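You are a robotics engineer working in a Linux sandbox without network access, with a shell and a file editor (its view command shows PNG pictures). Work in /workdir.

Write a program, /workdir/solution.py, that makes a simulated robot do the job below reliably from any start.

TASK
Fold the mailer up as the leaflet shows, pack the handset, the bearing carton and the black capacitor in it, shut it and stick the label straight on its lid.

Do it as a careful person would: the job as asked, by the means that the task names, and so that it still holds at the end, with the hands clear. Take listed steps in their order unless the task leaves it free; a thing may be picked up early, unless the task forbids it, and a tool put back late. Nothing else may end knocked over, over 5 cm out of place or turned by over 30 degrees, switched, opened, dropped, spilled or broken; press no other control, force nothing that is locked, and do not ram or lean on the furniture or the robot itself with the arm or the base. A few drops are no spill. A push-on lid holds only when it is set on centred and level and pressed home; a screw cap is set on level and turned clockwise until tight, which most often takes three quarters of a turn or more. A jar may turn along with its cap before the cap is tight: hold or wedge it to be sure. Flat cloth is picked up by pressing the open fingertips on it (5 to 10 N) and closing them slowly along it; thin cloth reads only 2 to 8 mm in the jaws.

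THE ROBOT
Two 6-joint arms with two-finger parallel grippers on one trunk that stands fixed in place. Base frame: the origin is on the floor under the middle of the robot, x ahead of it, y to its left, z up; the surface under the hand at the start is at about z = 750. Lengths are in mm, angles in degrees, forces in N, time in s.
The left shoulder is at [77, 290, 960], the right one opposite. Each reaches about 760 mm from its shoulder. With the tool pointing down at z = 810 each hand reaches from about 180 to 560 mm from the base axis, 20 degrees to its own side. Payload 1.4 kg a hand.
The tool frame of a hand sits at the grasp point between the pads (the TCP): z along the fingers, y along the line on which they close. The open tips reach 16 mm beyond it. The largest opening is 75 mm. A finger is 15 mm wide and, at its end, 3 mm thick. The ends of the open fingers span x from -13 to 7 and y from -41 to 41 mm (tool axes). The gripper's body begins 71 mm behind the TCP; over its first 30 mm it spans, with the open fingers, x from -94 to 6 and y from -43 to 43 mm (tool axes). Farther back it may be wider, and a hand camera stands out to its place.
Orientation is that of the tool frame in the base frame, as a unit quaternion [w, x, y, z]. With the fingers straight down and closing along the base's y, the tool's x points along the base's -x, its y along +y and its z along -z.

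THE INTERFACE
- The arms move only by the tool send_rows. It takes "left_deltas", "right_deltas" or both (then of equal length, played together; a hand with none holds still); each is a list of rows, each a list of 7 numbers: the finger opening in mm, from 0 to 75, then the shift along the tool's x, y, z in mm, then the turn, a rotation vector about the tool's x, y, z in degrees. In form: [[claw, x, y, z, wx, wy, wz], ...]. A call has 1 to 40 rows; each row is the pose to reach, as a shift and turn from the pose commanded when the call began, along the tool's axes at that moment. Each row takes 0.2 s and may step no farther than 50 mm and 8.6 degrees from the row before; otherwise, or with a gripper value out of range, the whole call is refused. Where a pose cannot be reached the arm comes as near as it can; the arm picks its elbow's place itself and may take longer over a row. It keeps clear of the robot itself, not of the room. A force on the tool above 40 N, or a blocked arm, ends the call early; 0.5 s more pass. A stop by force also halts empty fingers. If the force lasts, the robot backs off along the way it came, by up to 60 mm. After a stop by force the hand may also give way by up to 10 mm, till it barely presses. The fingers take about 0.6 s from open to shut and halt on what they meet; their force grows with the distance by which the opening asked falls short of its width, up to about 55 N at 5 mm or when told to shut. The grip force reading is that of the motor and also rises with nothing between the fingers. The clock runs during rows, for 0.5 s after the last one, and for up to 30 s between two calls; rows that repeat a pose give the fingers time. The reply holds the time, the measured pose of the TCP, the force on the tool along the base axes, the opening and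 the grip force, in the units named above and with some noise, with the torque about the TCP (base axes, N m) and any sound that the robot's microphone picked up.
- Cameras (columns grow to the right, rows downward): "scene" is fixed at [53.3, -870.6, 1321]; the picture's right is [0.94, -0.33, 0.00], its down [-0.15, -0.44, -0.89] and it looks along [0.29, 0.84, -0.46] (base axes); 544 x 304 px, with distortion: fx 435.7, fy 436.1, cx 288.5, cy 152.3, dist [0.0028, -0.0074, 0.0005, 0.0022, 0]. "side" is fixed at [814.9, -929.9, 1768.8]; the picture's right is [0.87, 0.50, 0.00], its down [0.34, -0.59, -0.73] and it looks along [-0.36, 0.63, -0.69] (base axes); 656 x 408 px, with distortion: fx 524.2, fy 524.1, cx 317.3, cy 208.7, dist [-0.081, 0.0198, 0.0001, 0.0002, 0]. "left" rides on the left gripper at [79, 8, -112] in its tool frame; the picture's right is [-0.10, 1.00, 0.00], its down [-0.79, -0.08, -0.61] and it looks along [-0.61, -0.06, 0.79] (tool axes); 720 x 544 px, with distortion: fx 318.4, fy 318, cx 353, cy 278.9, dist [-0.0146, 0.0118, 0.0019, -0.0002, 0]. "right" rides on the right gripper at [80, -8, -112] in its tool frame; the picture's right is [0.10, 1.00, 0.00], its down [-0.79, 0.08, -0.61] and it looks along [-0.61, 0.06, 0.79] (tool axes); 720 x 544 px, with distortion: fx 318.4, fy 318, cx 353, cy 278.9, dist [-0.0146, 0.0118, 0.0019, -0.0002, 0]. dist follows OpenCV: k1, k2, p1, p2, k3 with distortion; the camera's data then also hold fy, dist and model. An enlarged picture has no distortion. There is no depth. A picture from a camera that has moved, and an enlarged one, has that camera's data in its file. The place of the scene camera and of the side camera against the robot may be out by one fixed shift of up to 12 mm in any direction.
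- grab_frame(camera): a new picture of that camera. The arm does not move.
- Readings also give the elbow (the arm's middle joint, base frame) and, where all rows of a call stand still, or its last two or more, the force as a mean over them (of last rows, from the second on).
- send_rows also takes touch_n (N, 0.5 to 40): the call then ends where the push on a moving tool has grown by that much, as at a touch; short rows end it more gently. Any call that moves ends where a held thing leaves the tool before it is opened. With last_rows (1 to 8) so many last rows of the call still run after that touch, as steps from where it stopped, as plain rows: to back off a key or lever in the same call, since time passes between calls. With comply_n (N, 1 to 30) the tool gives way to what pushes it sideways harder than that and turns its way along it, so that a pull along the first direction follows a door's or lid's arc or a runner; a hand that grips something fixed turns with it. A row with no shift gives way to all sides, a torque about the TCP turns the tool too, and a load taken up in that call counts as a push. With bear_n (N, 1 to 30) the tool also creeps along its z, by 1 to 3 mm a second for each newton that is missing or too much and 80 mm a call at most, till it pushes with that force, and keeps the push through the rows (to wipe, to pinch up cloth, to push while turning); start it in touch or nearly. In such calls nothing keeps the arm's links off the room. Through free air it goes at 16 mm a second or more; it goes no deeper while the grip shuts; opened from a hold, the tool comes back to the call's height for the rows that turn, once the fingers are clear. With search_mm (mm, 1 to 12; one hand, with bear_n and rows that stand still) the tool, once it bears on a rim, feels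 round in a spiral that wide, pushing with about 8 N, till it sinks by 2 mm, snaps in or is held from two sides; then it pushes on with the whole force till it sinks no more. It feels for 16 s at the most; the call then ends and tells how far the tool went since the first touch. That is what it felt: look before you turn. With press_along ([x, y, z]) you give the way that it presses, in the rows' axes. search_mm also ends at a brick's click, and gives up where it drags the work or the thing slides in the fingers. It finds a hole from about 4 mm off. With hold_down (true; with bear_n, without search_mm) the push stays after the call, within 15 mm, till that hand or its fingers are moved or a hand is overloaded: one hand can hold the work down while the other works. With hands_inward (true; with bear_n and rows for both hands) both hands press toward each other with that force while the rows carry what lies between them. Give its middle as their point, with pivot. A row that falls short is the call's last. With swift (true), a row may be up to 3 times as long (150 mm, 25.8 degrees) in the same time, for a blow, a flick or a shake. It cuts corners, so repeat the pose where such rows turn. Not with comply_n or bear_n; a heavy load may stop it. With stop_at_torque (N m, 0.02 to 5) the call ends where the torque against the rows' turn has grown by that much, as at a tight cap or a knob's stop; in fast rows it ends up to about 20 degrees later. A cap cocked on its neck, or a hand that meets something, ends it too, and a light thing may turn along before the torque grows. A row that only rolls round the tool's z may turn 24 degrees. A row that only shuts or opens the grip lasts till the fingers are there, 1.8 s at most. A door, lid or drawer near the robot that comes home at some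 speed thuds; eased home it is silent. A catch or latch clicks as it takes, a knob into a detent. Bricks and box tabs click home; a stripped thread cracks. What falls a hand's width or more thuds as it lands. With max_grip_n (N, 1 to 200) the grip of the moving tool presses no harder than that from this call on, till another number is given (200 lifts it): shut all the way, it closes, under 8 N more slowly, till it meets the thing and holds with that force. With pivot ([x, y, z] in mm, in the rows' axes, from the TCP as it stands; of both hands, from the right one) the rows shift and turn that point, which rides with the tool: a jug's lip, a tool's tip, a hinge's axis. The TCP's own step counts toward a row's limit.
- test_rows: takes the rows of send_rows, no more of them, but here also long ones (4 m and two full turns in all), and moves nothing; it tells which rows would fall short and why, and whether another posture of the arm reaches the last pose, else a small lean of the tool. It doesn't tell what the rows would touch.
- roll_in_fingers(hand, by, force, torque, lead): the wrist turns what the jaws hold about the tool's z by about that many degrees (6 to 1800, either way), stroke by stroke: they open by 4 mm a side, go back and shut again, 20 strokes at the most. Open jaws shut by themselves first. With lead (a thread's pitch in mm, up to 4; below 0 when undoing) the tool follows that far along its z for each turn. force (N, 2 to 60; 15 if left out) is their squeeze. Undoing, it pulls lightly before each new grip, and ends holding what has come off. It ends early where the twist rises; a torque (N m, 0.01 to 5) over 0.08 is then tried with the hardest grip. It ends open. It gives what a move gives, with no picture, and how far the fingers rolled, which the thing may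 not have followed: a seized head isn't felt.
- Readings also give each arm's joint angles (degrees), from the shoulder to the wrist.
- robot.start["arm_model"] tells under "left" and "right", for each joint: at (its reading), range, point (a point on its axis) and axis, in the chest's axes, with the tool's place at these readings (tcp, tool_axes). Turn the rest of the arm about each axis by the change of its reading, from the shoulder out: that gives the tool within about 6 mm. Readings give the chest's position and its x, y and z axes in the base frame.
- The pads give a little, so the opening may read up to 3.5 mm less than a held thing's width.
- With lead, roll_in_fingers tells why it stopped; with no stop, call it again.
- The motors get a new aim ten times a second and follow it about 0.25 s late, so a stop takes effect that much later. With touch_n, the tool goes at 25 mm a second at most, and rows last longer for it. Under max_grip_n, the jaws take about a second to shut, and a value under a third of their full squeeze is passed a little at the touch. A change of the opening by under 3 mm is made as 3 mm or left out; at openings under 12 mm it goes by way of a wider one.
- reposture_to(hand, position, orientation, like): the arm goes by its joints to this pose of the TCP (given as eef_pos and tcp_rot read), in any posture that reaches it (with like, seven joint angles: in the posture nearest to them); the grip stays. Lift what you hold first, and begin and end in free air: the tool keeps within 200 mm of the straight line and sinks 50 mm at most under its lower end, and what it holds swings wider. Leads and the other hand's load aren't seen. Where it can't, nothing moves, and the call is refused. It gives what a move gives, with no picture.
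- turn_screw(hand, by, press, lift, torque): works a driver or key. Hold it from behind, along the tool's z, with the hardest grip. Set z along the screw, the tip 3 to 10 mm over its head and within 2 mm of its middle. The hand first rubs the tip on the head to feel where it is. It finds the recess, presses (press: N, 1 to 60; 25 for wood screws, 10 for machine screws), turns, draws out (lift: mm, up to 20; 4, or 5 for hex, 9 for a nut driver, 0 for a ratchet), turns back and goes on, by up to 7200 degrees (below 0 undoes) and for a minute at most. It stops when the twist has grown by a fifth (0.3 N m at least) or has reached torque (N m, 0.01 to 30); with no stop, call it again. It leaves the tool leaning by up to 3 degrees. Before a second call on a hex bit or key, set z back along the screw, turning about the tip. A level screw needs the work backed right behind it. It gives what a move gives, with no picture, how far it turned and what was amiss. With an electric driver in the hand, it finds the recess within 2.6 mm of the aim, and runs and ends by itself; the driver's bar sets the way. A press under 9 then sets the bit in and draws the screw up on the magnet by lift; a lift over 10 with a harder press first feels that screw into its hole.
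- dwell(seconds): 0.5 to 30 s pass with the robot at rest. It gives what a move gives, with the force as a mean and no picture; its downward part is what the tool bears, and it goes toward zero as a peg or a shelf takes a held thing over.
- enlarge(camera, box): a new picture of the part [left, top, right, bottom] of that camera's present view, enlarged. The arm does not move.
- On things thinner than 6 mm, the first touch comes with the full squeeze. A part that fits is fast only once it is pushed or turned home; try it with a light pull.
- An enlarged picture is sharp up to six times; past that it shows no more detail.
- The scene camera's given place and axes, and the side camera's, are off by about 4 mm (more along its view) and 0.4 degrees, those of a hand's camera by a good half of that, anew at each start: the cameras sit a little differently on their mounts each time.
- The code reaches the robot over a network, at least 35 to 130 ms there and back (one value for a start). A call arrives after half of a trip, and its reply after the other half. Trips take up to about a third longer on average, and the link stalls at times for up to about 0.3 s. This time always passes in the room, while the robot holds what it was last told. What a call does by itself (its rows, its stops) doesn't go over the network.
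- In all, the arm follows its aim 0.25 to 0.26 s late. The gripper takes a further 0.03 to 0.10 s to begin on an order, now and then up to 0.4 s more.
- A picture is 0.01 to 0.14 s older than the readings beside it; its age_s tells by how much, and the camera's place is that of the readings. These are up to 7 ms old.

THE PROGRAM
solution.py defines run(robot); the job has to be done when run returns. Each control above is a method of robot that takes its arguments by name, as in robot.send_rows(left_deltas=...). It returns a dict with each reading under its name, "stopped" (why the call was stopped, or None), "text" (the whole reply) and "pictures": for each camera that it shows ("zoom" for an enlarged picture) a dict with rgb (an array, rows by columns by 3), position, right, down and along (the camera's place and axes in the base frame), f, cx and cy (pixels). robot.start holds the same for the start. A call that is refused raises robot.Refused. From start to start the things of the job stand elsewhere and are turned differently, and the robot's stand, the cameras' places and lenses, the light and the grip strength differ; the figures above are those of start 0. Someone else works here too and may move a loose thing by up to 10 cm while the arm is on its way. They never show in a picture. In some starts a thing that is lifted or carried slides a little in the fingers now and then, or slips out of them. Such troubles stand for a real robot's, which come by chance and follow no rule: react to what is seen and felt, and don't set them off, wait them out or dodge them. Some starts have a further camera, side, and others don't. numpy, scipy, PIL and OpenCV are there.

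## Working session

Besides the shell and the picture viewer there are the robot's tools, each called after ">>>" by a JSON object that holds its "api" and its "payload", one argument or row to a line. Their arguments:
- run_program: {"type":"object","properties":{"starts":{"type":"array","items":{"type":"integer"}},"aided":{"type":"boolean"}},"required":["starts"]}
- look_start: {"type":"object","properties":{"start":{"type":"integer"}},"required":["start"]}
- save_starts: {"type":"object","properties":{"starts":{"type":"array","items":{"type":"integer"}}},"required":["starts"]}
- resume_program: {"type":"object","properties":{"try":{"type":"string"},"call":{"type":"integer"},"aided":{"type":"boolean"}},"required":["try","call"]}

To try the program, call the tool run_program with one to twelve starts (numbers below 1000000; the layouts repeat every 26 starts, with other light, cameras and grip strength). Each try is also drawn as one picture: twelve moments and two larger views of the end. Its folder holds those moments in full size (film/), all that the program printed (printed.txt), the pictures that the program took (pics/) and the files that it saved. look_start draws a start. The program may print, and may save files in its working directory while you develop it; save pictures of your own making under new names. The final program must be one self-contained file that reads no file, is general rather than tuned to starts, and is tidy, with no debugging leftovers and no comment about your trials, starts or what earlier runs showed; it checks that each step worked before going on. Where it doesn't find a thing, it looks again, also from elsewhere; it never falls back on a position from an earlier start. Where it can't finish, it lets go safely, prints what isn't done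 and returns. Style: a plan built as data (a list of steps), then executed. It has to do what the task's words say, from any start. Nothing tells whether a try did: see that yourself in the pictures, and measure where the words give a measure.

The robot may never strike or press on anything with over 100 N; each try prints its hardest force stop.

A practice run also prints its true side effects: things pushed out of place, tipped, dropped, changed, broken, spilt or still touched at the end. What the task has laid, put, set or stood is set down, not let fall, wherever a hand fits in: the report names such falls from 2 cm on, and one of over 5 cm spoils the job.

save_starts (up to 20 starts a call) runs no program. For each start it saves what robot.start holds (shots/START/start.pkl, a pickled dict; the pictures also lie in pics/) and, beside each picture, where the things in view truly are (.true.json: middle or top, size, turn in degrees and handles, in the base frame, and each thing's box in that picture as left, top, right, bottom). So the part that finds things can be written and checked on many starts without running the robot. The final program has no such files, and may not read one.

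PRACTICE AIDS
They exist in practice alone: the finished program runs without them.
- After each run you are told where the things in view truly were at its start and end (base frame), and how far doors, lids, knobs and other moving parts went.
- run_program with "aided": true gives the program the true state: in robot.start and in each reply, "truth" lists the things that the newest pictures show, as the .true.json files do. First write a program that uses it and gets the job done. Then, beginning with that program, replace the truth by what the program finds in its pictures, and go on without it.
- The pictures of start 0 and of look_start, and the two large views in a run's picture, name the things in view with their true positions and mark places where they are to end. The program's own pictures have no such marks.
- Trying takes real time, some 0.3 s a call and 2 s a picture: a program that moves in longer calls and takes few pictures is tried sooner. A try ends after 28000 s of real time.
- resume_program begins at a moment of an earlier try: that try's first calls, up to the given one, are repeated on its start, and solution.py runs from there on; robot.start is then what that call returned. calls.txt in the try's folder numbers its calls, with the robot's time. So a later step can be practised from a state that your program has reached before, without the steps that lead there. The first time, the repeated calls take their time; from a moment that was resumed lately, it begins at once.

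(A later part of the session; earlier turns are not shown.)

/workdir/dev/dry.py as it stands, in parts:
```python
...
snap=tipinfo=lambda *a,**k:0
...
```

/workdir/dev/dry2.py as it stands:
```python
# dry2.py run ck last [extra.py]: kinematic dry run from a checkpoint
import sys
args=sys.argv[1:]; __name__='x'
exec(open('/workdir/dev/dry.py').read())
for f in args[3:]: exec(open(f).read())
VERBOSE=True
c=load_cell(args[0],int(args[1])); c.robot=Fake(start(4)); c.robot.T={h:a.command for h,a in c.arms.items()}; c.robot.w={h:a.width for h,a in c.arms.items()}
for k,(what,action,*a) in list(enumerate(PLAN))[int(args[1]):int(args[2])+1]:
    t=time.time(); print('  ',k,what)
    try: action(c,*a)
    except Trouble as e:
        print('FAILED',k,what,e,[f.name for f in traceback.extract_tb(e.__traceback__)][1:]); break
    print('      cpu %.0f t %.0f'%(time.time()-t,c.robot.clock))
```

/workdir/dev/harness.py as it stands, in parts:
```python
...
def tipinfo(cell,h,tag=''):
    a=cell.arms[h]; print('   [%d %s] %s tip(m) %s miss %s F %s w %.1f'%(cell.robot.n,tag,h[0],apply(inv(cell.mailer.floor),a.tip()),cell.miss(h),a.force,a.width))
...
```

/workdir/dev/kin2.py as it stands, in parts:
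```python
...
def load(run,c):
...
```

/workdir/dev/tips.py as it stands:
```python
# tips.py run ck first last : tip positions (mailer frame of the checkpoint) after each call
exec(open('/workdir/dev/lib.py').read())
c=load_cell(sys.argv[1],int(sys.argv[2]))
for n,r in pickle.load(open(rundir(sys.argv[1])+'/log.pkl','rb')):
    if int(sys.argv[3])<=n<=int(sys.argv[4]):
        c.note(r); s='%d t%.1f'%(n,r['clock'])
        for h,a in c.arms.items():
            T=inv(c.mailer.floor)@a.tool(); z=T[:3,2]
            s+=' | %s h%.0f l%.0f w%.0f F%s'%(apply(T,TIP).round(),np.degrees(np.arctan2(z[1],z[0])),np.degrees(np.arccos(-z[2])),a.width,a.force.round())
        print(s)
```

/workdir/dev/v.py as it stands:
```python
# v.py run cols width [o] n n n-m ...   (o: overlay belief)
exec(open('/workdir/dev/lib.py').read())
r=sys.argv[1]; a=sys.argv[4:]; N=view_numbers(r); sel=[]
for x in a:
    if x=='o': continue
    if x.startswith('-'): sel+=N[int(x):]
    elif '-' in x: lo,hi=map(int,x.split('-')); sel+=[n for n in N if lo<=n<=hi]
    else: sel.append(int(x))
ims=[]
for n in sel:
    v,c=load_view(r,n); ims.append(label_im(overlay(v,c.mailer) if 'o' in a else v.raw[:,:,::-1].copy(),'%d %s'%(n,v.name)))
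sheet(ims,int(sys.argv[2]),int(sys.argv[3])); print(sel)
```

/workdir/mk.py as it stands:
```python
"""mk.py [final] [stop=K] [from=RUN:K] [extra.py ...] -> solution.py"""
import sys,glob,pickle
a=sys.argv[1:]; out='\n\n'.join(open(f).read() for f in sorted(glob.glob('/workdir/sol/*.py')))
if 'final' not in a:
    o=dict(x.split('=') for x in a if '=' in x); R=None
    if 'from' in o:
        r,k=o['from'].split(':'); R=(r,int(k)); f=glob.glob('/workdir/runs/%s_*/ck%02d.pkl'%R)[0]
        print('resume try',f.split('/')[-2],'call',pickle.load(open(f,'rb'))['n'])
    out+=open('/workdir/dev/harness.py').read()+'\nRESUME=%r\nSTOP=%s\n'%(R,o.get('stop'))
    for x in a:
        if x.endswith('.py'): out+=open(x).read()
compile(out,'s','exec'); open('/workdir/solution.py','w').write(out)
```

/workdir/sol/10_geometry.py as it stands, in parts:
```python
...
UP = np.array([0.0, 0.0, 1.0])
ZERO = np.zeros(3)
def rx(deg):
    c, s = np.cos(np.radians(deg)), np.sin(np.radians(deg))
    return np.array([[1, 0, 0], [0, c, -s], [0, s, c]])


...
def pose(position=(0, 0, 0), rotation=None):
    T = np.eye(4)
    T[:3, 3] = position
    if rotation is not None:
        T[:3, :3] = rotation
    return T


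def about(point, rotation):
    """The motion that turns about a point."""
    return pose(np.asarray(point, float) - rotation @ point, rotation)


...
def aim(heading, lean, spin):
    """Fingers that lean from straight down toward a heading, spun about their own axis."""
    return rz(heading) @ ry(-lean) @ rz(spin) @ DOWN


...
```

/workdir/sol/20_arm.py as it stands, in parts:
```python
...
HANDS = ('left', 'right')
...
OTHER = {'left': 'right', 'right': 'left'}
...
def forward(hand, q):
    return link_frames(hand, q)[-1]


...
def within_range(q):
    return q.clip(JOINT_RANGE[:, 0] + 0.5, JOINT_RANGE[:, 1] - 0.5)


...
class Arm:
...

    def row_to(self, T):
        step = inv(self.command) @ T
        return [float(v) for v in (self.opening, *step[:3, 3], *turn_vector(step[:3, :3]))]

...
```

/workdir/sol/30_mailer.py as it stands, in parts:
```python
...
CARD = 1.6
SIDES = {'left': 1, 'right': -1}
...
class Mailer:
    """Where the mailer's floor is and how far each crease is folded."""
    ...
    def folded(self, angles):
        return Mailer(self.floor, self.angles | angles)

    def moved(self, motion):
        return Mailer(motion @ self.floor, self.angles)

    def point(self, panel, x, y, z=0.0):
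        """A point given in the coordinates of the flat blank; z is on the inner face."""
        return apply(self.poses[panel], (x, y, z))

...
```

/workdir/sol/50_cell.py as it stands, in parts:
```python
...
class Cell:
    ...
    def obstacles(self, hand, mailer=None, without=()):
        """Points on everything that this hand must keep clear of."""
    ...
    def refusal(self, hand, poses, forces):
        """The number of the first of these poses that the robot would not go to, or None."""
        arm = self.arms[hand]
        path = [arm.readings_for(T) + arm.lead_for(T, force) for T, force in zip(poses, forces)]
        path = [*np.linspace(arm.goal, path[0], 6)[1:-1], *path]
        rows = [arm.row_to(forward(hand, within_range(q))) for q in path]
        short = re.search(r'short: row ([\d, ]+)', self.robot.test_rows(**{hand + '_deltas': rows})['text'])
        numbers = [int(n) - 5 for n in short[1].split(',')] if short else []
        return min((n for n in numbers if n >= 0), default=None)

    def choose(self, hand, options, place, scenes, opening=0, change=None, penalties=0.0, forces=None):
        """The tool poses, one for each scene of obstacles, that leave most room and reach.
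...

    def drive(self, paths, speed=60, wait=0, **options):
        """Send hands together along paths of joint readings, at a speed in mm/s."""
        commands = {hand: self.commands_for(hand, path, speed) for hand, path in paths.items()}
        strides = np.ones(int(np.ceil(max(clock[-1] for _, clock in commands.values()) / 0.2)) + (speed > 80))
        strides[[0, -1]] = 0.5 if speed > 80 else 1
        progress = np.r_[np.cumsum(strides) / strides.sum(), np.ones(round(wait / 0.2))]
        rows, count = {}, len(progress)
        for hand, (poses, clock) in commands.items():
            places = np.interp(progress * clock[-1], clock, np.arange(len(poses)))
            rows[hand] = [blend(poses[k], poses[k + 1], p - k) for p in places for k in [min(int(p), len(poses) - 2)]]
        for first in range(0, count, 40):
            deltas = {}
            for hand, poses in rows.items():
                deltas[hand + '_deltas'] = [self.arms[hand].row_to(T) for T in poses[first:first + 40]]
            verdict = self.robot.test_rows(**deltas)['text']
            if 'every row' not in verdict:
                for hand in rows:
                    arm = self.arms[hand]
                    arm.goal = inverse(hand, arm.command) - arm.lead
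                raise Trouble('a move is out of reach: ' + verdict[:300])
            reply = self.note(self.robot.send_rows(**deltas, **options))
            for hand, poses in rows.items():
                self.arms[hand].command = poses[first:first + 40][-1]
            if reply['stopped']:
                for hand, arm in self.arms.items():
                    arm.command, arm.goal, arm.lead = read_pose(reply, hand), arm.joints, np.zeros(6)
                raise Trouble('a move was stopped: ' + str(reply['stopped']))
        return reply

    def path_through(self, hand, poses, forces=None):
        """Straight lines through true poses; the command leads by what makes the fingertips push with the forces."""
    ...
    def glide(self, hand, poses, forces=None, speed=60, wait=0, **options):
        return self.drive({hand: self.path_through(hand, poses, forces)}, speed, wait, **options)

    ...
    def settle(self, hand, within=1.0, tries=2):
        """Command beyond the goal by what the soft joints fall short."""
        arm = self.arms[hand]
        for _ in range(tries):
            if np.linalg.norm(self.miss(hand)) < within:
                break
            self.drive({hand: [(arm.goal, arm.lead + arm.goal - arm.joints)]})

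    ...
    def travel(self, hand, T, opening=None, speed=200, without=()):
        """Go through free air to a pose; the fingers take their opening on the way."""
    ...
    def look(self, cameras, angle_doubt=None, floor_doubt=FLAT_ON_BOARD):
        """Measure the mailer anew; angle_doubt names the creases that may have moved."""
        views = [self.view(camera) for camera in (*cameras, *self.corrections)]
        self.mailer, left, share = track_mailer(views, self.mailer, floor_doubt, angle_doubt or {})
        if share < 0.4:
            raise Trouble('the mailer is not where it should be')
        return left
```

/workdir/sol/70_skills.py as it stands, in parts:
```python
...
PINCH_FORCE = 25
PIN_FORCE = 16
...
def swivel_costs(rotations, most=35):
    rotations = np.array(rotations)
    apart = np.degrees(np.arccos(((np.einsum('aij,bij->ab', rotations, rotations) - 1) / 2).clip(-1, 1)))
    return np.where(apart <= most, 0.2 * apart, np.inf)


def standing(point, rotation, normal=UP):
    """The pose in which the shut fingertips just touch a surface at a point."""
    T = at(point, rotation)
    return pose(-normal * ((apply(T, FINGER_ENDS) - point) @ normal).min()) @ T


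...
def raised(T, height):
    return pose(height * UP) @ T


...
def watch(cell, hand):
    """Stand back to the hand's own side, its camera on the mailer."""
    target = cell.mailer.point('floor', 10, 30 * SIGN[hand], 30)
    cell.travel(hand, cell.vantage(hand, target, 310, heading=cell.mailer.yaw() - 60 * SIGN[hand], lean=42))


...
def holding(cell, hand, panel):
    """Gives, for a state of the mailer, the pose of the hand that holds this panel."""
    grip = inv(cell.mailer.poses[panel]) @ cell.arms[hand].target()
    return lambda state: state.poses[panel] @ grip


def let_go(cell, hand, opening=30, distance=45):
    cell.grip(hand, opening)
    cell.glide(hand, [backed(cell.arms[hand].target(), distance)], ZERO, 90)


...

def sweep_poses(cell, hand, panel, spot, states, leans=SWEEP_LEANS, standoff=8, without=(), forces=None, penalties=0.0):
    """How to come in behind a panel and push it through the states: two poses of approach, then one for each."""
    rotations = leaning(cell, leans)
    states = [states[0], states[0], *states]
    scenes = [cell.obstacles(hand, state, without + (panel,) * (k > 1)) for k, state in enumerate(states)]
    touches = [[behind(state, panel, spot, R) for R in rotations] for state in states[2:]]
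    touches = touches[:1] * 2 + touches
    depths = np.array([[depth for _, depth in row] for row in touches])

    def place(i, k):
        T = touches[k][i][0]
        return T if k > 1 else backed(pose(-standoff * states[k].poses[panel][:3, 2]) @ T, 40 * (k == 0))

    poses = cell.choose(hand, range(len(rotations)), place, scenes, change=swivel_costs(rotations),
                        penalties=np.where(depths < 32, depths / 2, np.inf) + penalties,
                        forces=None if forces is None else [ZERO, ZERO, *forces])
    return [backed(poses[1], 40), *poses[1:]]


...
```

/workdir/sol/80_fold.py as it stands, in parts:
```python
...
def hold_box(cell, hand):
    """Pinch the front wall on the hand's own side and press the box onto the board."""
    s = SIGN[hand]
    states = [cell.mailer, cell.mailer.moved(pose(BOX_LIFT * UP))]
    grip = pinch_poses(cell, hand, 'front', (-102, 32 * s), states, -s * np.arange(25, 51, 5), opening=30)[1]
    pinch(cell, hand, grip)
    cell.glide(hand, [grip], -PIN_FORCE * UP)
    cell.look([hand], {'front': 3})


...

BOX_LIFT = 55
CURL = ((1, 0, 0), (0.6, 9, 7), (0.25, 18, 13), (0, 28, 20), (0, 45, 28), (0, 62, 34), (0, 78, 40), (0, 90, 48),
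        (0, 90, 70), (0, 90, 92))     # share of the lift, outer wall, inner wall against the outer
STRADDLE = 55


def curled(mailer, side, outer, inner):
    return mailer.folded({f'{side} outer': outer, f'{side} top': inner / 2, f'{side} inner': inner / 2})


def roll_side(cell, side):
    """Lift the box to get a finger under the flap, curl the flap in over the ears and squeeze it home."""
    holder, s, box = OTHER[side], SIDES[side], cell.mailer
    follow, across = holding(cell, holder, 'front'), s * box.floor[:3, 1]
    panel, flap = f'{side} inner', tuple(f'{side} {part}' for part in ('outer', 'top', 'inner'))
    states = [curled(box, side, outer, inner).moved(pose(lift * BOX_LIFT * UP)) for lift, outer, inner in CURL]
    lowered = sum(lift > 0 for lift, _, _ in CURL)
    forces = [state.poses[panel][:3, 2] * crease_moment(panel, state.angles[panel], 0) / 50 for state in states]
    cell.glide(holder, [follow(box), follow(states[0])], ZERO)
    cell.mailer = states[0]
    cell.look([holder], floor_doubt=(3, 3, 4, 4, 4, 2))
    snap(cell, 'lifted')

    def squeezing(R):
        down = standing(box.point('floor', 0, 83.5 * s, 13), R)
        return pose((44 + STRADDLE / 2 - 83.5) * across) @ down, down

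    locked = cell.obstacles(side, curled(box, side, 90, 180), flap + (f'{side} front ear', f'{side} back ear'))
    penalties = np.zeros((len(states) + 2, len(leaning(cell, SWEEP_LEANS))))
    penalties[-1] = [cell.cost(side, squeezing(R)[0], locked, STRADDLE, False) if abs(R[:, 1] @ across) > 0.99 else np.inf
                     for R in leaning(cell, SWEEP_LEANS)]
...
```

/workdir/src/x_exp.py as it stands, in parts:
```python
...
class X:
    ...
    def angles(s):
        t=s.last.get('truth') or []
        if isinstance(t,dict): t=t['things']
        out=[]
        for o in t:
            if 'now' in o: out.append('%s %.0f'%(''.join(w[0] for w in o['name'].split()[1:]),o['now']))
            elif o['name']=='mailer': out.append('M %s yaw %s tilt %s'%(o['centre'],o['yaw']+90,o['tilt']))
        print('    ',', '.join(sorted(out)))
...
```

>>> {"api": "resume_program", "payload": {
  "try": "032_start4",
  "call": 300,
  "aided": true
}}

```text
start 4: the program ran to its end; ended at 368 s after 56 calls; force stops 0; side effects: post box front is still touched; picture: runs/033_start4/film.png
truly, at the start (base frame, mm): mailer middle [437.0, 10.0, 763.0], turned -90.0 degrees; handset middle [420.0, 396.0, 770.0], turned -44.0 degrees; mailer inside top [441.0, 10.0, 764.0], turned -90.0 degrees; bearing carton middle [320.0, 214.0, 770.0], turned 106.0 degrees; black capacitor middle [486.0, 304.0, 771.0], turned -36.0 degrees; label middle [477.0, -310.0, 837.0], turned -90.0 degrees; mailer right front ear middle [352.0, -98.0, 763.0], turned to -0.0 degrees (shut 90.0, open 0.0); mailer front wall middle [350.0, 10.0, 763.0], turned to 0.0 degrees (shut 90.0, open 0.0); mailer left front ear middle [352.0, 118.0, 763.0], turned to -0.0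 degrees (shut 90.0, open 0.0); mailer left inner wall middle [437.0, 193.0, 763.0], turned to -0.0 degrees (shut 90.0, open 0.0); mailer left wall top middle [437.0, 160.0, 763.0], turned to -0.0 degrees (shut 90.0, open 0.0); mailer left outer wall middle [437.0, 127.0, 763.0], turned to 0.0 degrees (shut 90.0, open 0.0); mailer right outer wall middle [437.0, -107.0, 763.0], turned to 0.0 degrees (shut 90.0, open 0.0); mailer right wall top middle [437.0, -140.0, 763.0], turned to -0.0 degrees (shut 90.0, open 0.0); mailer right inner wall middle [437.0, -173.0, 763.0], turned to -0.0 degrees (shut 90.0, open 0.0); mailer left back ear middle [522.0, 118.0, 763.0], turned to 0.0 degrees (shut 90.0, open 0.0)
truly, at the end (base frame, mm): mailer middle [447.0, -1.0, 763.0], turned -85.0 degrees; handset middle [420.0, 396.0, 770.0], turned -44.0 degrees; mailer inside top [451.0, -1.0, 764.0], turned -85.0 degrees; bearing carton middle [320.0, 214.0, 770.0], turned 106.0 degrees; black capacitor middle [486.0, 304.0, 771.0], turned -36.0 degrees; label middle [477.0, -310.0, 837.0], turned -90.0 degrees; mailer front wall middle [389.0, -6.0, 794.0], turned to 86.1 degrees (shut 90.0, open 0.0); mailer right front ear middle [395.0, -114.0, 792.0], turned to -6.9 degrees (shut 90.0, open 0.0); mailer right outer wall middle [457.0, -118.0, 763.0], turned to 0.0 degrees (shut 90.0, open 0.0); mailer left front ear middle [407.0, 80.0, 794.0], turned to 89.2 degrees (shut 90.0, open 0.0); mailer left lid wing middle [534.0, 107.0, 874.0], turned to 1.8 degrees (shut 90.0, open 0.0); mailer back wall middle [514.0, 5.0, 792.0], turned to 68.7 degrees (shut 90.0, open 0.0); mailer right wall top middle [460.0, -151.0, 763.0], turned to 1.1 degrees (shut 90.0, open 0.0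); packing board middle [519.0, 10.0, 756.0], turned -90.0 degrees; mailer right back ear middle [523.0, -103.0, 790.0], turned to -1.2 degrees (shut 90.0, open 0.0); mailer left back ear middle [483.0, 90.0, 799.0], turned to 80.8 degrees (shut 90.0, open 0.0)
truly, parts that move: mailer right front ear turns from 90 (shut) to 0 (open) degrees: -0 at the start, -19.3 to 1.3 on the way, -6.9 at the end; mailer front wall turns from 90 (shut) to 0 (open) degrees: 0 at the start, 0 to 146.2 on the way, 86.1 at the end; mailer left front ear turns from 90 (shut) to 0 (open) degrees: -0 at the start, -19.3 to 168.3 on the way, 89.2 at the end; mailer left inner wall turns from 90 (shut) to 0 (open) degrees: -0 at the start, -0.7 to -0 on the way, -0.3 at the end; mailer left wall top turns from 90 (shut) to 0 (open) degrees: -0 at the start, -1 to -0 on the way, -0.3 at the end; mailer left outer wall turns from 90 (shut) to 0 (open) degrees: 0 at the start, 0 to 1.6 on the way, 0.6 at the end; mailer right outer wall turns from 90 (shut) to 0 (open) degrees: 0 at the start, 0 to 0 on the way, 0 at the end; mailer right wall top turns from 90 (shut) to 0 (open) degrees: -0 at the start, -0 to 1.1 on the way, 1.1 at the end
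== 14 roll the left wall in (call 300)
   [307 t330 lifted] M [434.2  -5.4 789.7] yaw 4.5 (true [433.8  -6.  790. ] 5 tilt 26) front 85/61 back 68/69 lid 3/? LFE 89/89 LBE 83/81 RFE -7/-7
   [314 t340 under] M [434.2  -5.4 789.7] yaw 4.5 (true [433.8  -5.  791. ] 5 tilt 26) front 85/61 back 68/69 lid 3/? LFE 89/89 LBE 83/81 RFE -7/-7
   [314 ] l tip(m) [  6.8 191.3   7.3] miss [-0.1 -0.   1.9] F [ 2.   1.1 -1.1] w 0.0
   [321 t345 lowered] M [443.3  -2.2 762.2] yaw 4.9 (true [439.8  -4.  763. ] 5 tilt 0) front 85/86 back 68/69 lid 3/? LFE 89/89 LBE 83/81 LO 28/1 LT 10/-0 LI 10/-0 RFE -7/-7
   [321 ] l tip(m) [ -1.1 170.4  56.3] miss [ 0.9  1.6 -0.2] F [ 2.2  0.3 -1. ] w 0.0
   [326 t350 upright] M [443.3  -2.2 762.2] yaw 4.9 (true [440.8  -4.  763. ] 5 tilt 0) front 85/86 back 68/69 lid 3/3 LFE 89/89 LBE 83/81 LO 90/1 LT 24/-0 LI 24/? RFE -7/-7
   [326 ] l tip(m) [-5.1 58.6 90.3] miss [4.9 2.2 3.8] F [-2.2  0.4  0.5] w 0.0
   [331 t352 level] M [443.3  -2.2 762.2] yaw 4.9 (true [440.8  -3.  763. ] 5 tilt 0) front 85/86 back 68/69 lid 3/3 LFE 89/89 LBE 83/81 LO 90/1 LT 46/-0 LI 46/? RFE -7/-7
   [331 ] l tip(m) [-5.6 50.8 60.7] miss [ 6.  -4.2  8.8] F [-3.4  4.   0.2] w 0.0
   [336 t354 opened] M [443.3  -2.2 762.2] yaw 4.9 (true [440.8  -3.  763. ] 5 tilt 0) front 85/86 back 68/69 lid 3/? LFE 89/89 LBE 83/81 LO 90/1 LT 46/-0 LI 46/-0 RFE -7/-7
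   [336 ] l tip(m) [-5.8 77.9 60. ] miss [ 6.2 -3.8  9.5] F [ 1.5 -2.7  0. ] w 55.2
   [341 t357 down] M [443.3  -2.2 762.2] yaw 4.9 (true [440.8  -3.  763. ] 5 tilt 0) front 85/86 back 68/69 lid 3/? LFE 89/89 LBE 83/81 LO 90/1 LT 72/-0 LI 72/-0 RFE -7/-7
   [341 ] l tip(m) [-7.1 82.5  8. ] miss [  8.  -10.3   9.7] F [-2.5  1.7  0.6] w 55.2
   [346 t361 squeezed] M [443.3  -2.2 762.2] yaw 4.9 (true [440.8  -3.  763. ] 5 tilt 0) front 85/86 back 68/69 lid 3/? LFE 89/90 LBE 83/81 LO 90/1 LT 90/-0 LI 90/-0 RFE -7/-7
   [346 ] l tip(m) [-0.8 83.4 15.7] miss [0.6 0.2 2. ] F [ 0.7 -0.8 -0.1] w 1.2
   [356 t367 free] M [443.3  -2.2 762.2] yaw 4.9 (true [440.8  -3.  763. ] 5 tilt 0) front 85/86 back 68/69 lid 3/? LFE 89/89 LBE 83/81 LO 90/? LT 90/? LI 90/? RFE -7/-7
   [356 t367 real 152 cpu 4] M [443.3  -2.2 762.2] yaw 4.9 (true [440.8  -3.  763. ] 5 tilt 0) front 85/86 back 68/69 lid 3/? LFE 89/89 LBE 83/81 LO 90/? LT 90/? LI 90/? RFE -7/-7
```

```bash
cd /workdir && python3 - <<'E'
p='sol/80_fold.py'; s=open(p).read()
s=s.replace('''BOX_LIFT = 55
CURL = ((1, 0, 0), (0.6, 9, 7), (0.25, 18, 13), (0, 28, 20), (0, 45, 28), (0, 62, 34), (0, 78, 40), (0, 90, 48),
        (0, 90, 70), (0, 90, 92))     # share of the lift, outer wall, inner wall against the outer
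STRADDLE = 55
''','''CURL = ((11, 0, 0), (7, 9, 7), (3, 18, 13), (0, 28, 20), (0, 45, 28), (0, 62, 34), (0, 78, 40), (0, 90, 48),
        (0, 90, 70), (0, 90, 92))     # tilt of the box, outer wall, inner wall against the outer
STRADDLE = 55


def tilted(mailer, side, angle):
    """The box with one side raised."""
    s = SIDES[side]
    return Mailer(mailer.floor @ about((0, -87 * s, 0), rx(s * angle)), mailer.angles)
''')
s=s.replace("cell.mailer.moved(pose(BOX_LIFT * UP))]","tilted(cell.mailer, OTHER[hand], CURL[0][0])]")
s=s.replace("[curled(box, side, outer, inner).moved(pose(lift * BOX_LIFT * UP)) for lift, outer, inner in CURL]","[tilted(curled(box, side, outer, inner), side, tilt) for tilt, outer, inner in CURL]")
s=s.replace("sum(lift > 0 for lift, _, _ in CURL)","sum(tilt > 0 for tilt, _, _ in CURL)")
s=s.replace('''    cell.glide(holder, [follow(box), follow(states[0])], ZERO)
    cell.mailer = states[0]
    cell.look([holder], floor_doubt=(3, 3, 4, 4, 4, 2))
''','''    cell.glide(holder, [follow(box), follow(states[0])], ZERO)
    cell.settle(holder)
    cell.mailer = states[0].folded({f'{holder} outer': max(CURL[0][0], box.angles[f'{holder} outer'])})
    cell.look(HANDS, {'front': 3}, (3, 3, 4, 4, 4, 2))
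''')
open(p,'w').write(s)
E
python3 dev/dry2.py 032 14 14;python3 mk.py from=032:14
```

```text
   14 roll the left wall in
     l h-85 l57 s90 r19 m32 | h-85 l57 s90 r7 m32 | h-85 l57 s90 r18 m32 | h-85 l57 s90 r25 m32 | h-85 l57 s90 r29 m32 | h-85 l57 s90 r30 m32 | h-85 l57 s90 r29 m32 | h-85 l57 s90 r29 m33 | h-55 l30 s60 r25 m64 | h-55 l30 s60 r27 m65 | h-55 l30 s60 r24 m67 | h5 l30 s0 r30 m61
      cpu 2 t 30
resume try 032_start4 call 300
```

>>> {"api": "resume_program", "payload": {
  "try": "032_start4",
  "call": 300,
  "aided": true
}}

```text
start 4: the program ran to its end; ended at 368 s after 61 calls; force stops 0; side effects: post box front is still touched; picture: runs/034_start4/film.png
truly, at the start (base frame, mm): mailer middle [437.0, 10.0, 763.0], turned -90.0 degrees; handset middle [420.0, 396.0, 770.0], turned -44.0 degrees; mailer inside top [441.0, 10.0, 764.0], turned -90.0 degrees; bearing carton middle [320.0, 214.0, 770.0], turned 106.0 degrees; black capacitor middle [486.0, 304.0, 771.0], turned -36.0 degrees; label middle [477.0, -310.0, 837.0], turned -90.0 degrees; mailer right front ear middle [352.0, -98.0, 763.0], turned to -0.0 degrees (shut 90.0, open 0.0); mailer front wall middle [350.0, 10.0, 763.0], turned to 0.0 degrees (shut 90.0, open 0.0); mailer left front ear middle [352.0, 118.0, 763.0], turned to -0.0 degrees (shut 90.0, open 0.0); mailer left inner wall middle [437.0, 193.0, 763.0], turned to -0.0 degrees (shut 90.0, open 0.0); mailer left wall top middle [437.0, 160.0, 763.0], turned to -0.0 degrees (shut 90.0, open 0.0); mailer left outer wall middle [437.0, 127.0, 763.0], turned to 0.0 degrees (shut 90.0, open 0.0); mailer right outer wall middle [437.0, -107.0, 763.0], turned to 0.0 degrees (shut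 90.0, open 0.0); mailer right wall top middle [437.0, -140.0, 763.0], turned to -0.0 degrees (shut 90.0, open 0.0); mailer right inner wall middle [437.0, -173.0, 763.0], turned to -0.0 degrees (shut 90.0, open 0.0); mailer left back ear middle [522.0, 118.0, 763.0], turned to 0.0 degrees (shut 90.0, open 0.0)
truly, at the end (base frame, mm): mailer middle [448.0, -3.0, 763.0], turned -85.0 degrees; handset middle [420.0, 396.0, 770.0], turned -44.0 degrees; mailer inside top [452.0, -2.0, 764.0], turned -85.0 degrees; bearing carton middle [320.0, 214.0, 770.0], turned 106.0 degrees; black capacitor middle [486.0, 304.0, 771.0], turned -36.0 degrees; label middle [477.0, -310.0, 837.0], turned -90.0 degrees; mailer front wall middle [390.0, -8.0, 794.0], turned to 86.8 degrees (shut 90.0, open 0.0); mailer right front ear middle [397.0, -115.0, 792.0], turned to -6.5 degrees (shut 90.0, open 0.0); mailer left lid wing middle [508.0, 103.0, 880.0], turned to 1.8 degrees (shut 90.0, open 0.0); mailer right outer wall middle [458.0, -119.0, 763.0], turned to 0.0 degrees (shut 90.0, open 0.0); mailer left front ear middle [408.0, 78.0, 794.0], turned to 89.2 degrees (shut 90.0, open 0.0); mailer back wall middle [508.0, 2.0, 794.0], turned to 82.0 degrees (shut 90.0, open 0.0); mailer left inner wall middle [437.0, 126.0, 814.0], turned to 38.7 degrees (shut 90.0, open 0.0); mailer right wall top middle [460.0, -153.0, 763.0], turned to 1.1 degrees (shut 90.0, open 0.0); mailer right back ear middle [517.0, -105.0, 792.0], turned to -0.8 degrees (shut 90.0, open 0.0); packing board middle [519.0, 10.0, 756.0], turned -90.0 degrees
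truly, parts that move: mailer right front ear turns from 90 (shut) to 0 (open) degrees: -0 at the start, -7 to -0 on the way, -6.5 at the end; mailer front wall turns from 90 (shut) to 0 (open) degrees: 0 at the start, 0 to 87 on the way, 86.8 at the end; mailer left front ear turns from 90 (shut) to 0 (open) degrees: -0 at the start, -0 to 97.9 on the way, 89.2 at the end; mailer left inner wall turns from 90 (shut) to 0 (open) degrees: -0 at the start, -0 to 74.6 on the way, 38.7 at the end; mailer left wall top turns from 90 (shut) to 0 (open) degrees: -0 at the start, -0 to 107.1 on the way, 62.4 at the end; mailer left outer wall turns from 90 (shut) to 0 (open) degrees: 0 at the start, 0 to 90.7 on the way, 19.2 at the end; mailer right outer wall turns from 90 (shut) to 0 (open) degrees: 0 at the start, 0 to 5.4 on the way, 0 at the end; mailer right wall top turns from 90 (shut) to 0 (open) degrees: -0 at the start, -0 to 2.1 on the way, 1.1 at the end
== 14 roll the left wall in (call 300)
   [312 t332 lifted] M [442.3  -4.1 781.2] yaw 5.3 (true [441.8  -4.  781. ] 5 tilt 9) front 84/85 back 68/69 lid 3/? LFE 89/89 LBE 83/81 RFE -7/-7 RO 11/5
   [319 t342 under] M [442.3  -4.1 781.2] yaw 5.3 (true [441.8  -4.  781. ] 5 tilt 9) front 84/86 back 68/69 lid 3/? LFE 89/89 LBE 83/81 RFE -7/-7 RO 11/5
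   [319 ] l tip(m) [ -0.3 189.4 -19.6] miss [ 2.8 -0.5  3.6] F [ 0.8  0.3 -0.3] w 0.0
   [326 t346 lowered] M [443.3  -2.2 762.2] yaw 4.9 (true [441.8  -6.  763. ] 5 tilt 0) front 85/87 back 68/69 lid 3/? LFE 89/89 LBE 83/81 LO 28/26 LT 10/9 LI 10/8 RFE -7/-6 RO 0/4
   [326 ] l tip(m) [  0.4 171.6  56.1] miss [-0.5  0.2  0.1] F [ 2.5  1.8 -1.4] w 0.0
   [331 t350 upright] M [443.3  -2.2 762.2] yaw 4.9 (true [441.8  -6.  763. ] 5 tilt 0) front 85/87 back 68/? lid 3/3 LFE 89/94 LBE 83/93 LO 90/91 LT 24/26 LI 24/14 RFE -7/-6
   [331 ] l tip(m) [-3.4 63.9 90.1] miss [ 3.6 -3.3  4.1] F [-2.7  3.7  1.2] w 0.0
   [336 t353 level] M [443.3  -2.2 762.2] yaw 4.9 (true [441.8  -6.  763. ] 5 tilt 0) front 85/87 back 68/69 lid 3/? LFE 89/98 LBE 83/96 LO 90/91 LT 46/41 LI 46/57 RFE -7/-6
   [336 ] l tip(m) [-3.5 51.8 68.1] miss [ 3.9 -5.5  1.4] F [-3.1  3.4  2.9] w 0.0
   [341 t354 opened] M [443.3  -2.2 762.2] yaw 4.9 (true [441.8  -6.  763. ] 5 tilt 0) front 85/87 back 68/69 lid 3/? LFE 89/89 LBE 83/81 LO 90/59 LT 46/46 LI 46/56 RFE -7/-6
   [341 ] l tip(m) [ 1.3 67.2 71.7] miss [-2.   6.2 -2.3] F [ 1.5 -0.9  2.2] w 54.7
   [346 t357 down] M [443.3  -2.2 762.2] yaw 4.9 (true [441.8  -5.  763. ] 5 tilt 0) front 85/87 back 68/83 lid 3/? LFE 89/89 LBE 83/89 LO 90/-0 LT 72/107 LI 72/60 RFE -7/-6
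   [346 ] l tip(m) [ 0.  96.6 13.4] miss [  2.  -24.9   4.4] F [-1.3  2.7  3.3] w 55.0
   [351 t361 squeezed] M [443.3  -2.2 762.2] yaw 4.9 (true [441.8  -5.  763. ] 5 tilt 0) front 85/87 back 68/82 lid 3/? LFE 89/90 LBE 83/90 LO 90/1 LT 90/101 LI 90/75 RFE -7/-6
   [351 ] l tip(m) [-0.4 81.1 17. ] miss [0.1 2.4 0.7] F [0.4 1.  0.4] w 1.2
   [361 t367 free] M [443.3  -2.2 762.2] yaw 4.9 (true [441.8  -5.  763. ] 5 tilt 0) front 85/87 back 68/82 lid 3/? LFE 89/89 LBE 83/? LO 90/? LT 90/? LI 90/39 RFE -7/-6
   [361 t367 real 163 cpu 4] M [443.3  -2.2 762.2] yaw 4.9 (true [441.8  -5.  763. ] 5 tilt 0) front 85/87 back 68/82 lid 3/? LFE 89/89 LBE 83/? LO 90/? LT 90/? LI 90/39 RFE -7/-6
```

```bash
cd /workdir && python3 - <<'E'
p='sol/50_cell.py'; s=open(p).read()
s=s.replace('''    def drive(self, paths, speed=60, wait=0, **options):
        """Send hands together along paths of joint readings, at a speed in mm/s."""
''','''    def drive(self, paths, speed=60, wait=0, opening=None, **options):
        """Send hands together along paths of joint readings, at a speed in mm/s; the jaws go evenly to an opening."""
''')
s=s.replace('''        rows, count = {}, len(progress)
''','''        rows, jaws, count = {}, {}, len(progress)
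''')
s=s.replace('''for k in [min(int(p), len(poses) - 2)]]
''','''for k in [min(int(p), len(poses) - 2)]]
            arm = self.arms[hand]
            jaws[hand] = np.interp(progress, (0, 1), (arm.opening, arm.opening if opening is None else opening))
            arm.opening = jaws[hand][-1]
''')
s=s.replace('''                deltas[hand + '_deltas'] = [self.arms[hand].row_to(T) for T in poses[first:first + 40]]
''','''                deltas[hand + '_deltas'] = list(map(self.arms[hand].row_to, poses, jaws[hand]))[first:first + 40]
''')
s=s.replace("arm.row_to(forward(hand, within_range(q))) for","arm.row_to(forward(hand, within_range(q)), arm.opening) for")
open(p,'w').write(s)
p='sol/20_arm.py'; s=open(p).read()
s=s.replace("def row_to(self, T):","def row_to(self, T, opening):").replace("for v in (self.opening, *step","for v in (opening, *step")
open(p,'w').write(s)
p='sol/80_fold.py'; s=open(p).read()
a=s.index('CURL = '); 
s=s[:a]+'''CURL = ((11, 0, 0), (7, 9, 7), (3, 18, 13), (0, 28, 20), (0, 45, 28), (0, 62, 34), (0, 78, 38), (0, 90, 42))
ROLL = ((42, 52, 14), (70, 54, 14), (92, 54, 14), (112, 48, 12), (135, 38, 7), (157, 22, 0))


def tilted(mailer, side, angle):
    """The box with one side raised."""
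    s = SIDES[side]
    return Mailer(mailer.floor @ about((0, -87 * s, 0), rx(s * angle)), mailer.angles)


def curled(mailer, side, outer, inner):
    return mailer.folded({f'{side} outer': outer, f'{side} top': inner / 2, f'{side} inner': inner / 2})


def roll_poses(cell, side):
    """How the jaws straddle a raised wall while one finger rolls its inner wall over; the last pose squeezes it."""
    s, box = SIDES[side], cell.mailer
    states = [curled(box, side, 90, inner) for inner, _, _ in ROLL] + [curled(box, side, 90, 180)]
    handled = tuple(f'{side} {part}' for part in ('outer', 'top', 'inner', 'front ear', 'back ear'))

    def place(lean, k):
        R = box.floor[:3, :3] @ rx(-s * ROLL[k][2] if k < len(ROLL) else 0) @ aim(0, lean, 0)
        if k == len(ROLL):
            return standing(box.point('floor', 0, 83.5 * s, 15), R)
        touch = standing(states[k].point(f'{side} inner', 0, 191 * s, -CARD / 2), R, -states[k].poses[f'{side} inner'][:3, 2])
        return touch @ pose((0, s * ROLL[k][1] / 2, 0))

    return states, cell.choose(side, range(8, 37, 4), place, [cell.obstacles(side, state, handled) for state in states],
                               [opening for _, opening, _ in ROLL] + [10], forces=ZERO)


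def roll_side(cell, side):
    """Tilt the box to get a finger under the flap, curl the flap in over the ears and squeeze it home."""
    holder, s, box, panel = OTHER[side], SIDES[side], cell.mailer, f'{side} inner'
    follow, inward = holding(cell, holder, 'front'), -s * box.floor[:3, 1]
    resistance = lambda states: np.array([state.poses[panel][:3, 2] * (1 + state.angles[panel] / 14) for state in states])
    rolled, rolls = roll_poses(cell, side)
    states = [tilted(curled(box, side, outer, inner), side, tilt) for tilt, outer, inner in CURL]
    lowered, forces = sum(tilt > 0 for tilt, _, _ in CURL), resistance(states)
    cell.glide(holder, [follow(box), follow(states[0])], ZERO)
    cell.settle(holder)
    cell.mailer = states[0].folded({f'{holder} outer': max(CURL[0][0] / 2, box.angles[f'{holder} outer'])})
    cell.look(HANDS, {'front': 3}, (3, 3, 4, 4, 4, 2))
    poses = sweep_poses(cell, side, panel, (0, 191 * s), states, forces=forces, ending=rolls[0][:3, :3])
    cell.travel(side, poses[0], 0)
    cell.glide(side, poses[1:3])
    cell.drive({side: cell.path_through(side, poses[3:lowered + 3], forces[1:lowered + 1]),
                holder: cell.path_through(holder, [follow(state) for state in states[1:lowered + 1]])}, 40)
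    cell.glide(holder, [follow(box)], -PIN_FORCE * UP)
    cell.glide(side, poses[lowered + 3:], forces[lowered + 1:])
    cell.mailer = states[-1]
    snap(cell, 'upright', ('scene', 'side', holder)); tipinfo(cell, side)
    forces = resistance(rolled) + 2.5 * inward
    cell.arms[side].opening = 13
    for k, (inner, opening, _) in enumerate(ROLL):
        cell.glide(side, [rolls[k]], forces[k] if inner < 120 else -2 * UP, 40, opening=opening)
        cell.mailer = rolled[k]
        snap(cell, 'roll %d' % k, ('side', holder)); tipinfo(cell, side)
    cell.arms[side].opening = 0
    cell.glide(side, rolls[-1:], ZERO, 20, wait=1.4, max_grip_n=PINCH_FORCE)
    cell.mailer = rolled[-1]
    snap(cell, 'squeezed', ('scene', 'side', holder)); tipinfo(cell, side)
    let_go(cell, side, 30, 75)
    watch(cell, side)
    snap(cell, 'free', ('scene', 'side', holder, side))
'''
open(p,'w').write(s)
p='sol/70_skills.py'; s=open(p).read()
s=s.replace("forces=None, penalties=0.0):","forces=None, ending=None):")
s=s.replace('''    poses = cell.choose(hand, range(len(rotations)), place, scenes, change=swivel_costs(rotations),
                        penalties=np.where(depths < 32, depths / 2, np.inf) + penalties,
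''','''    penalties = np.where(depths < 32, depths / 2, np.inf)
    if ending is not None:
        penalties[-1] += swivel_costs([ending, *rotations])[0, 1:]
    poses = cell.choose(hand, range(len(rotations)), place, scenes, change=swivel_costs(rotations), penalties=penalties,
''')
open(p,'w').write(s)
E
python3 dev/dry2.py 032 14 14;python3 mk.py from=032:14
```

```text
   14 roll the left wall in
     l h-30 l24 s37 r30 m61 | h-30 l24 s37 r30 m63 | h-30 l24 s37 r29 m66 | h-26 l23 s33 r27 m66 | h-15 l21 s21 r23 m64 | h4 l20 s1 r22 m58 | h4 l20 s1 r19 m61
     l h-85 l57 s90 r19 m32 | h-85 l57 s90 r8 m32 | h-85 l57 s90 r20 m32 | h-85 l57 s90 r25 m32 | h-85 l57 s90 r29 m32 | h-85 l57 s90 r30 m32 | h-85 l57 s90 r30 m32 | h-85 l57 s90 r30 m33 | h-55 l30 s60 r26 m63 | h-55 l30 s60 r30 m64
      cpu 2 t 31
resume try 032_start4 call 300
```

>>> {"api": "resume_program", "payload": {
  "try": "032_start4",
  "call": 300,
  "aided": true
}}

```text
start 4: the program ran to its end; ended at 359 s after 47 calls; force stops 0; side effects: post box front is still touched; post box left side is still touched; post box left inner is still touched; picture: runs/035_start4/film.png
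truly, at the start (base frame, mm): mailer middle [437.0, 10.0, 763.0], turned -90.0 degrees; handset middle [420.0, 396.0, 770.0], turned -44.0 degrees; mailer inside top [441.0, 10.0, 764.0], turned -90.0 degrees; bearing carton middle [320.0, 214.0, 770.0], turned 106.0 degrees; black capacitor middle [486.0, 304.0, 771.0], turned -36.0 degrees; label middle [477.0, -310.0, 837.0], turned -90.0 degrees; mailer right front ear middle [352.0, -98.0, 763.0], turned to -0.0 degrees (shut 90.0, open 0.0); mailer front wall middle [350.0, 10.0, 763.0], turned to 0.0 degrees (shut 90.0, open 0.0); mailer left front ear middle [352.0, 118.0, 763.0], turned to -0.0 degrees (shut 90.0, open 0.0); mailer left inner wall middle [437.0, 193.0, 763.0], turned to -0.0 degrees (shut 90.0, open 0.0); mailer left wall top middle [437.0, 160.0, 763.0], turned to -0.0 degrees (shut 90.0, open 0.0); mailer left outer wall middle [437.0, 127.0, 763.0], turned to 0.0 degrees (shut 90.0, open 0.0); mailer right outer wall middle [437.0, -107.0, 763.0], turned to 0.0 degrees (shut 90.0, open 0.0); mailer right wall top middle [437.0, -140.0, 763.0], turned to -0.0 degrees (shut 90.0, open 0.0); mailer right inner wall middle [437.0, -173.0, 763.0], turned to -0.0 degrees (shut 90.0, open 0.0); mailer left back ear middle [522.0, 118.0, 763.0], turned to 0.0 degrees (shut 90.0, open 0.0)
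truly, at the end (base frame, mm): mailer middle [446.0, -5.0, 763.0], turned -86.0 degrees; handset middle [420.0, 396.0, 770.0], turned -44.0 degrees; mailer inside top [450.0, -5.0, 764.0], turned -86.0 degrees; bearing carton middle [320.0, 214.0, 770.0], turned 106.0 degrees; black capacitor middle [486.0, 304.0, 771.0], turned -36.0 degrees; label middle [477.0, -310.0, 837.0], turned -90.0 degrees; mailer left wall top middle [440.0, 80.0, 828.0], turned to 19.6 degrees (shut 90.0, open 0.0); mailer left inner wall middle [442.0, 54.0, 813.0], turned to 103.3 degrees (shut 90.0, open 0.0); mailer left outer wall middle [440.0, 81.0, 794.0], turned to 89.6 degrees (shut 90.0, open 0.0); mailer front wall middle [389.0, -9.0, 794.0], turned to 87.3 degrees (shut 90.0, open 0.0); mailer left front ear middle [407.0, 76.0, 794.0], turned to 89.5 degrees (shut 90.0, open 0.0); mailer left back ear middle [483.0, 82.0, 799.0], turned to 89.3 degrees (shut 90.0, open 0.0); mailer right front ear middle [395.0, -117.0, 792.0], turned to -5.1 degrees (shut 90.0, open 0.0); mailer back wall middle [513.0, 0.0, 792.0], turned to 69.2 degrees (shut 90.0, open 0.0); mailer right outer wall middle [455.0, -122.0, 763.0], turned to 0.2 degrees (shut 90.0, open 0.0); mailer left lid wing middle [533.0, 103.0, 875.0], turned to 1.8 degrees (shut 90.0, open 0.0)
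truly, parts that move: mailer right front ear turns from 90 (shut) to 0 (open) degrees: -0 at the start, -7 to -0 on the way, -5.1 at the end; mailer front wall turns from 90 (shut) to 0 (open) degrees: 0 at the start, 0 to 87.4 on the way, 87.3 at the end; mailer left front ear turns from 90 (shut) to 0 (open) degrees: -0 at the start, -0 to 91 on the way, 89.5 at the end; mailer left inner wall turns from 90 (shut) to 0 (open) degrees: -0 at the start, -0 to 103.3 on the way, 103.3 at the end; mailer left wall top turns from 90 (shut) to 0 (open) degrees: -0 at the start, -0 to 53.2 on the way, 19.6 at the end; mailer left outer wall turns from 90 (shut) to 0 (open) degrees: 0 at the start, 0 to 90.4 on the way, 89.6 at the end; mailer right outer wall turns from 90 (shut) to 0 (open) degrees: 0 at the start, 0 to 5.4 on the way, 0.2 at the end; mailer right wall top turns from 90 (shut) to 0 (open) degrees: -0 at the start, -0 to 2.1 on the way, 2 at the end
== 14 roll the left wall in (call 300)
   [325 t348 upright] M [443.3  -2.2 762.2] yaw 4.9 (true [439.8  -7.  763. ] 5 tilt 0) front 85/87 back 68/? lid 3/3 LFE 89/90 LBE 83/92 LO 90/90 LT 21/21 LI 21/14 RFE -7/-5
   [325 ] l tip(m) [-2.7 63.5 95. ] miss [ 2.7 -0.9  3.1] F [-3.4  3.8  0.8] w 0.0
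   [329 t350 roll 0] M [443.3  -2.2 762.2] yaw 4.9 (true [439.8  -7.  763. ] 5 tilt 0) front 85/87 back 68/? lid 3/3 LFE 89/91 LBE 83/94 LO 90/90 LT 21/34 LI 21/13 RFE -7/-5
   [329 ] l tip(m) [-3.8 72.1 94.7] miss [ 2.3 16.3 -2.5] F [ 3.2 -0.5  0.4] w 52.3
   [333 t352 roll 1] M [443.3  -2.2 762.2] yaw 4.9 (true [439.8  -7.  763. ] 5 tilt 0) front 85/87 back 68/69 lid 3/? LFE 89/91 LBE 83/98 LO 90/90 LT 35/53 LI 35/16 RFE -7/-5
   [333 ] l tip(m) [-3.9 63.  77.5] miss [ 2.7 12.5 -0.6] F [-1.3  2.   1.3] w 52.3
   [337 t354 roll 2] M [443.3  -2.2 762.2] yaw 4.9 (true [439.8  -6.  763. ] 5 tilt 0) front 85/87 back 68/69 lid 3/? LFE 89/90 LBE 83/96 LO 90/90 LT 46/44 LI 46/51 RFE -7/-5
   [337 ] l tip(m) [-4.5 61.4 58.9] miss [3.7 9.2 3.7] F [-0.5  0.7  1.3] w 52.3
   [341 t356 roll 3] M [443.3  -2.2 762.2] yaw 4.9 (true [439.8  -6.  763. ] 5 tilt 0) front 85/87 back 68/69 lid 3/? LFE 89/90 LBE 83/92 LO 90/90 LT 56/28 LI 56/88 RFE -7/-5
   [341 ] l tip(m) [-3.9 64.2 46. ] miss [3.5 4.  4.3] F [-1.   1.5  3.2] w 48.5
   TEXT 343 stopped in row 2 (left hand): the held thing left the tool; the commanded pose is now the measured one 
FAILED Trouble('a move was stopped: stopped in row 2 (left hand): the held thing left the tool; the commanded pose is now the measured one')
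  File "solution.py", line 1811, in roll_side
    ~~~~~~~~~~^^^^^^^^^^^^^^^^^^^^^^^^^^^^^^^^^^^^^^^^^^^^^^^^^^^^^^^^^^^^^^^^^^^^^^^^^^^^^^
    return self.drive({hand: self.path_through(hand, poses, forces)}, speed, wait, **options)
  File "solution.py", line 1001, in drive

   [347 t358 fail] M [443.3  -2.2 762.2] yaw 4.9 (true [439.8  -7.  763. ] 4 tilt 0) front 85/87 back 68/69 lid 3/? LFE 89/90 LBE 83/89 LO 90/90 LT 56/20 LI 56/103 RFE -7/-5
```

```bash
cd /workdir && python3 dev/tips.py 035 15 336 347 2>/dev/null || (cp runs/032_start4/ck14.pkl runs/035_start4/; python3 dev/tips.py 035 14 330 347); python3 - <<'E'
import pickle
L=pickle.load(open('/workdir/runs/035_start4/log.pkl','rb'))
print(L[-1][1]['text'])
E
python3 dev/v.py 035 3 600 -4
```

```text
331 t352.2 | [-4. 63. 78.] h-40 l25 w52 F[-1.  2.  1.] | [-62. -26.  34.] h87 l46 w2 F[-2. -5. 17.]
335 t354.1 | [-5. 61. 59.] h-38 l24 w52 F[-0.  1.  1.] | [-62. -26.  34.] h87 l46 w2 F[-1. -4. 17.]
339 t356.1 | [-4. 64. 46.] h-33 l23 w48 F[-1.  2.  3.] | [-62. -26.  34.] h87 l46 w2 F[-2. -4. 17.]
343 t358.3 | [-3. 64. 48.] h-25 l21 w37 F[0. 0. 0.] | [-61. -24.  37.] h87 l46 w2 F[ 0. -0. -0.]
clock: 358.3
left_eef_pos: [437.4, 57.0, 828.1]
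left_tcp_rot: [0.184, -0.067, 0.977, -0.085]
left_ft_force: [0.0, 0.0, 0.4]
left_ft_torque: [-0.1, 0.01, -0.03]
left_gripper_width: 37.0
left_grip_force: 6.0
left_joint angles: [30.8, 32.8, 0.0, 98.8, 25.4, 94.0, 38.0]
left_elbow: [200.1, 216.1, 1182.1]
right_eef_pos: [387.4, -41.2, 810.1]
right_tcp_rot: [-0.274, 0.659, -0.638, -0.289]
right_ft_force: [0.5, -0.5, -0.5]
right_ft_torque: [0.12, -0.02, -0.01]
right_gripper_width: 1.7
right_grip_force: 24.6
right_joint angles: [26.7, 29.8, 0.0, 115.1, 11.2, 48.2, -55.8]
right_elbow: [195.1, -232.0, 1188.9]
left joints allow a turn about the tool's z of: [160.0, -80.0]
chest position: [-0.2, -0.0, 960.0]
chest axes: [[1.0, 0.0, 0.0], [0.0, 1.0, 0.0], [0.0, 0.0, 1.0]]
stopped in row 2 (left hand): the held thing left the tool; the commanded pose is now the measured one
[344, 345, 346, 347]
```

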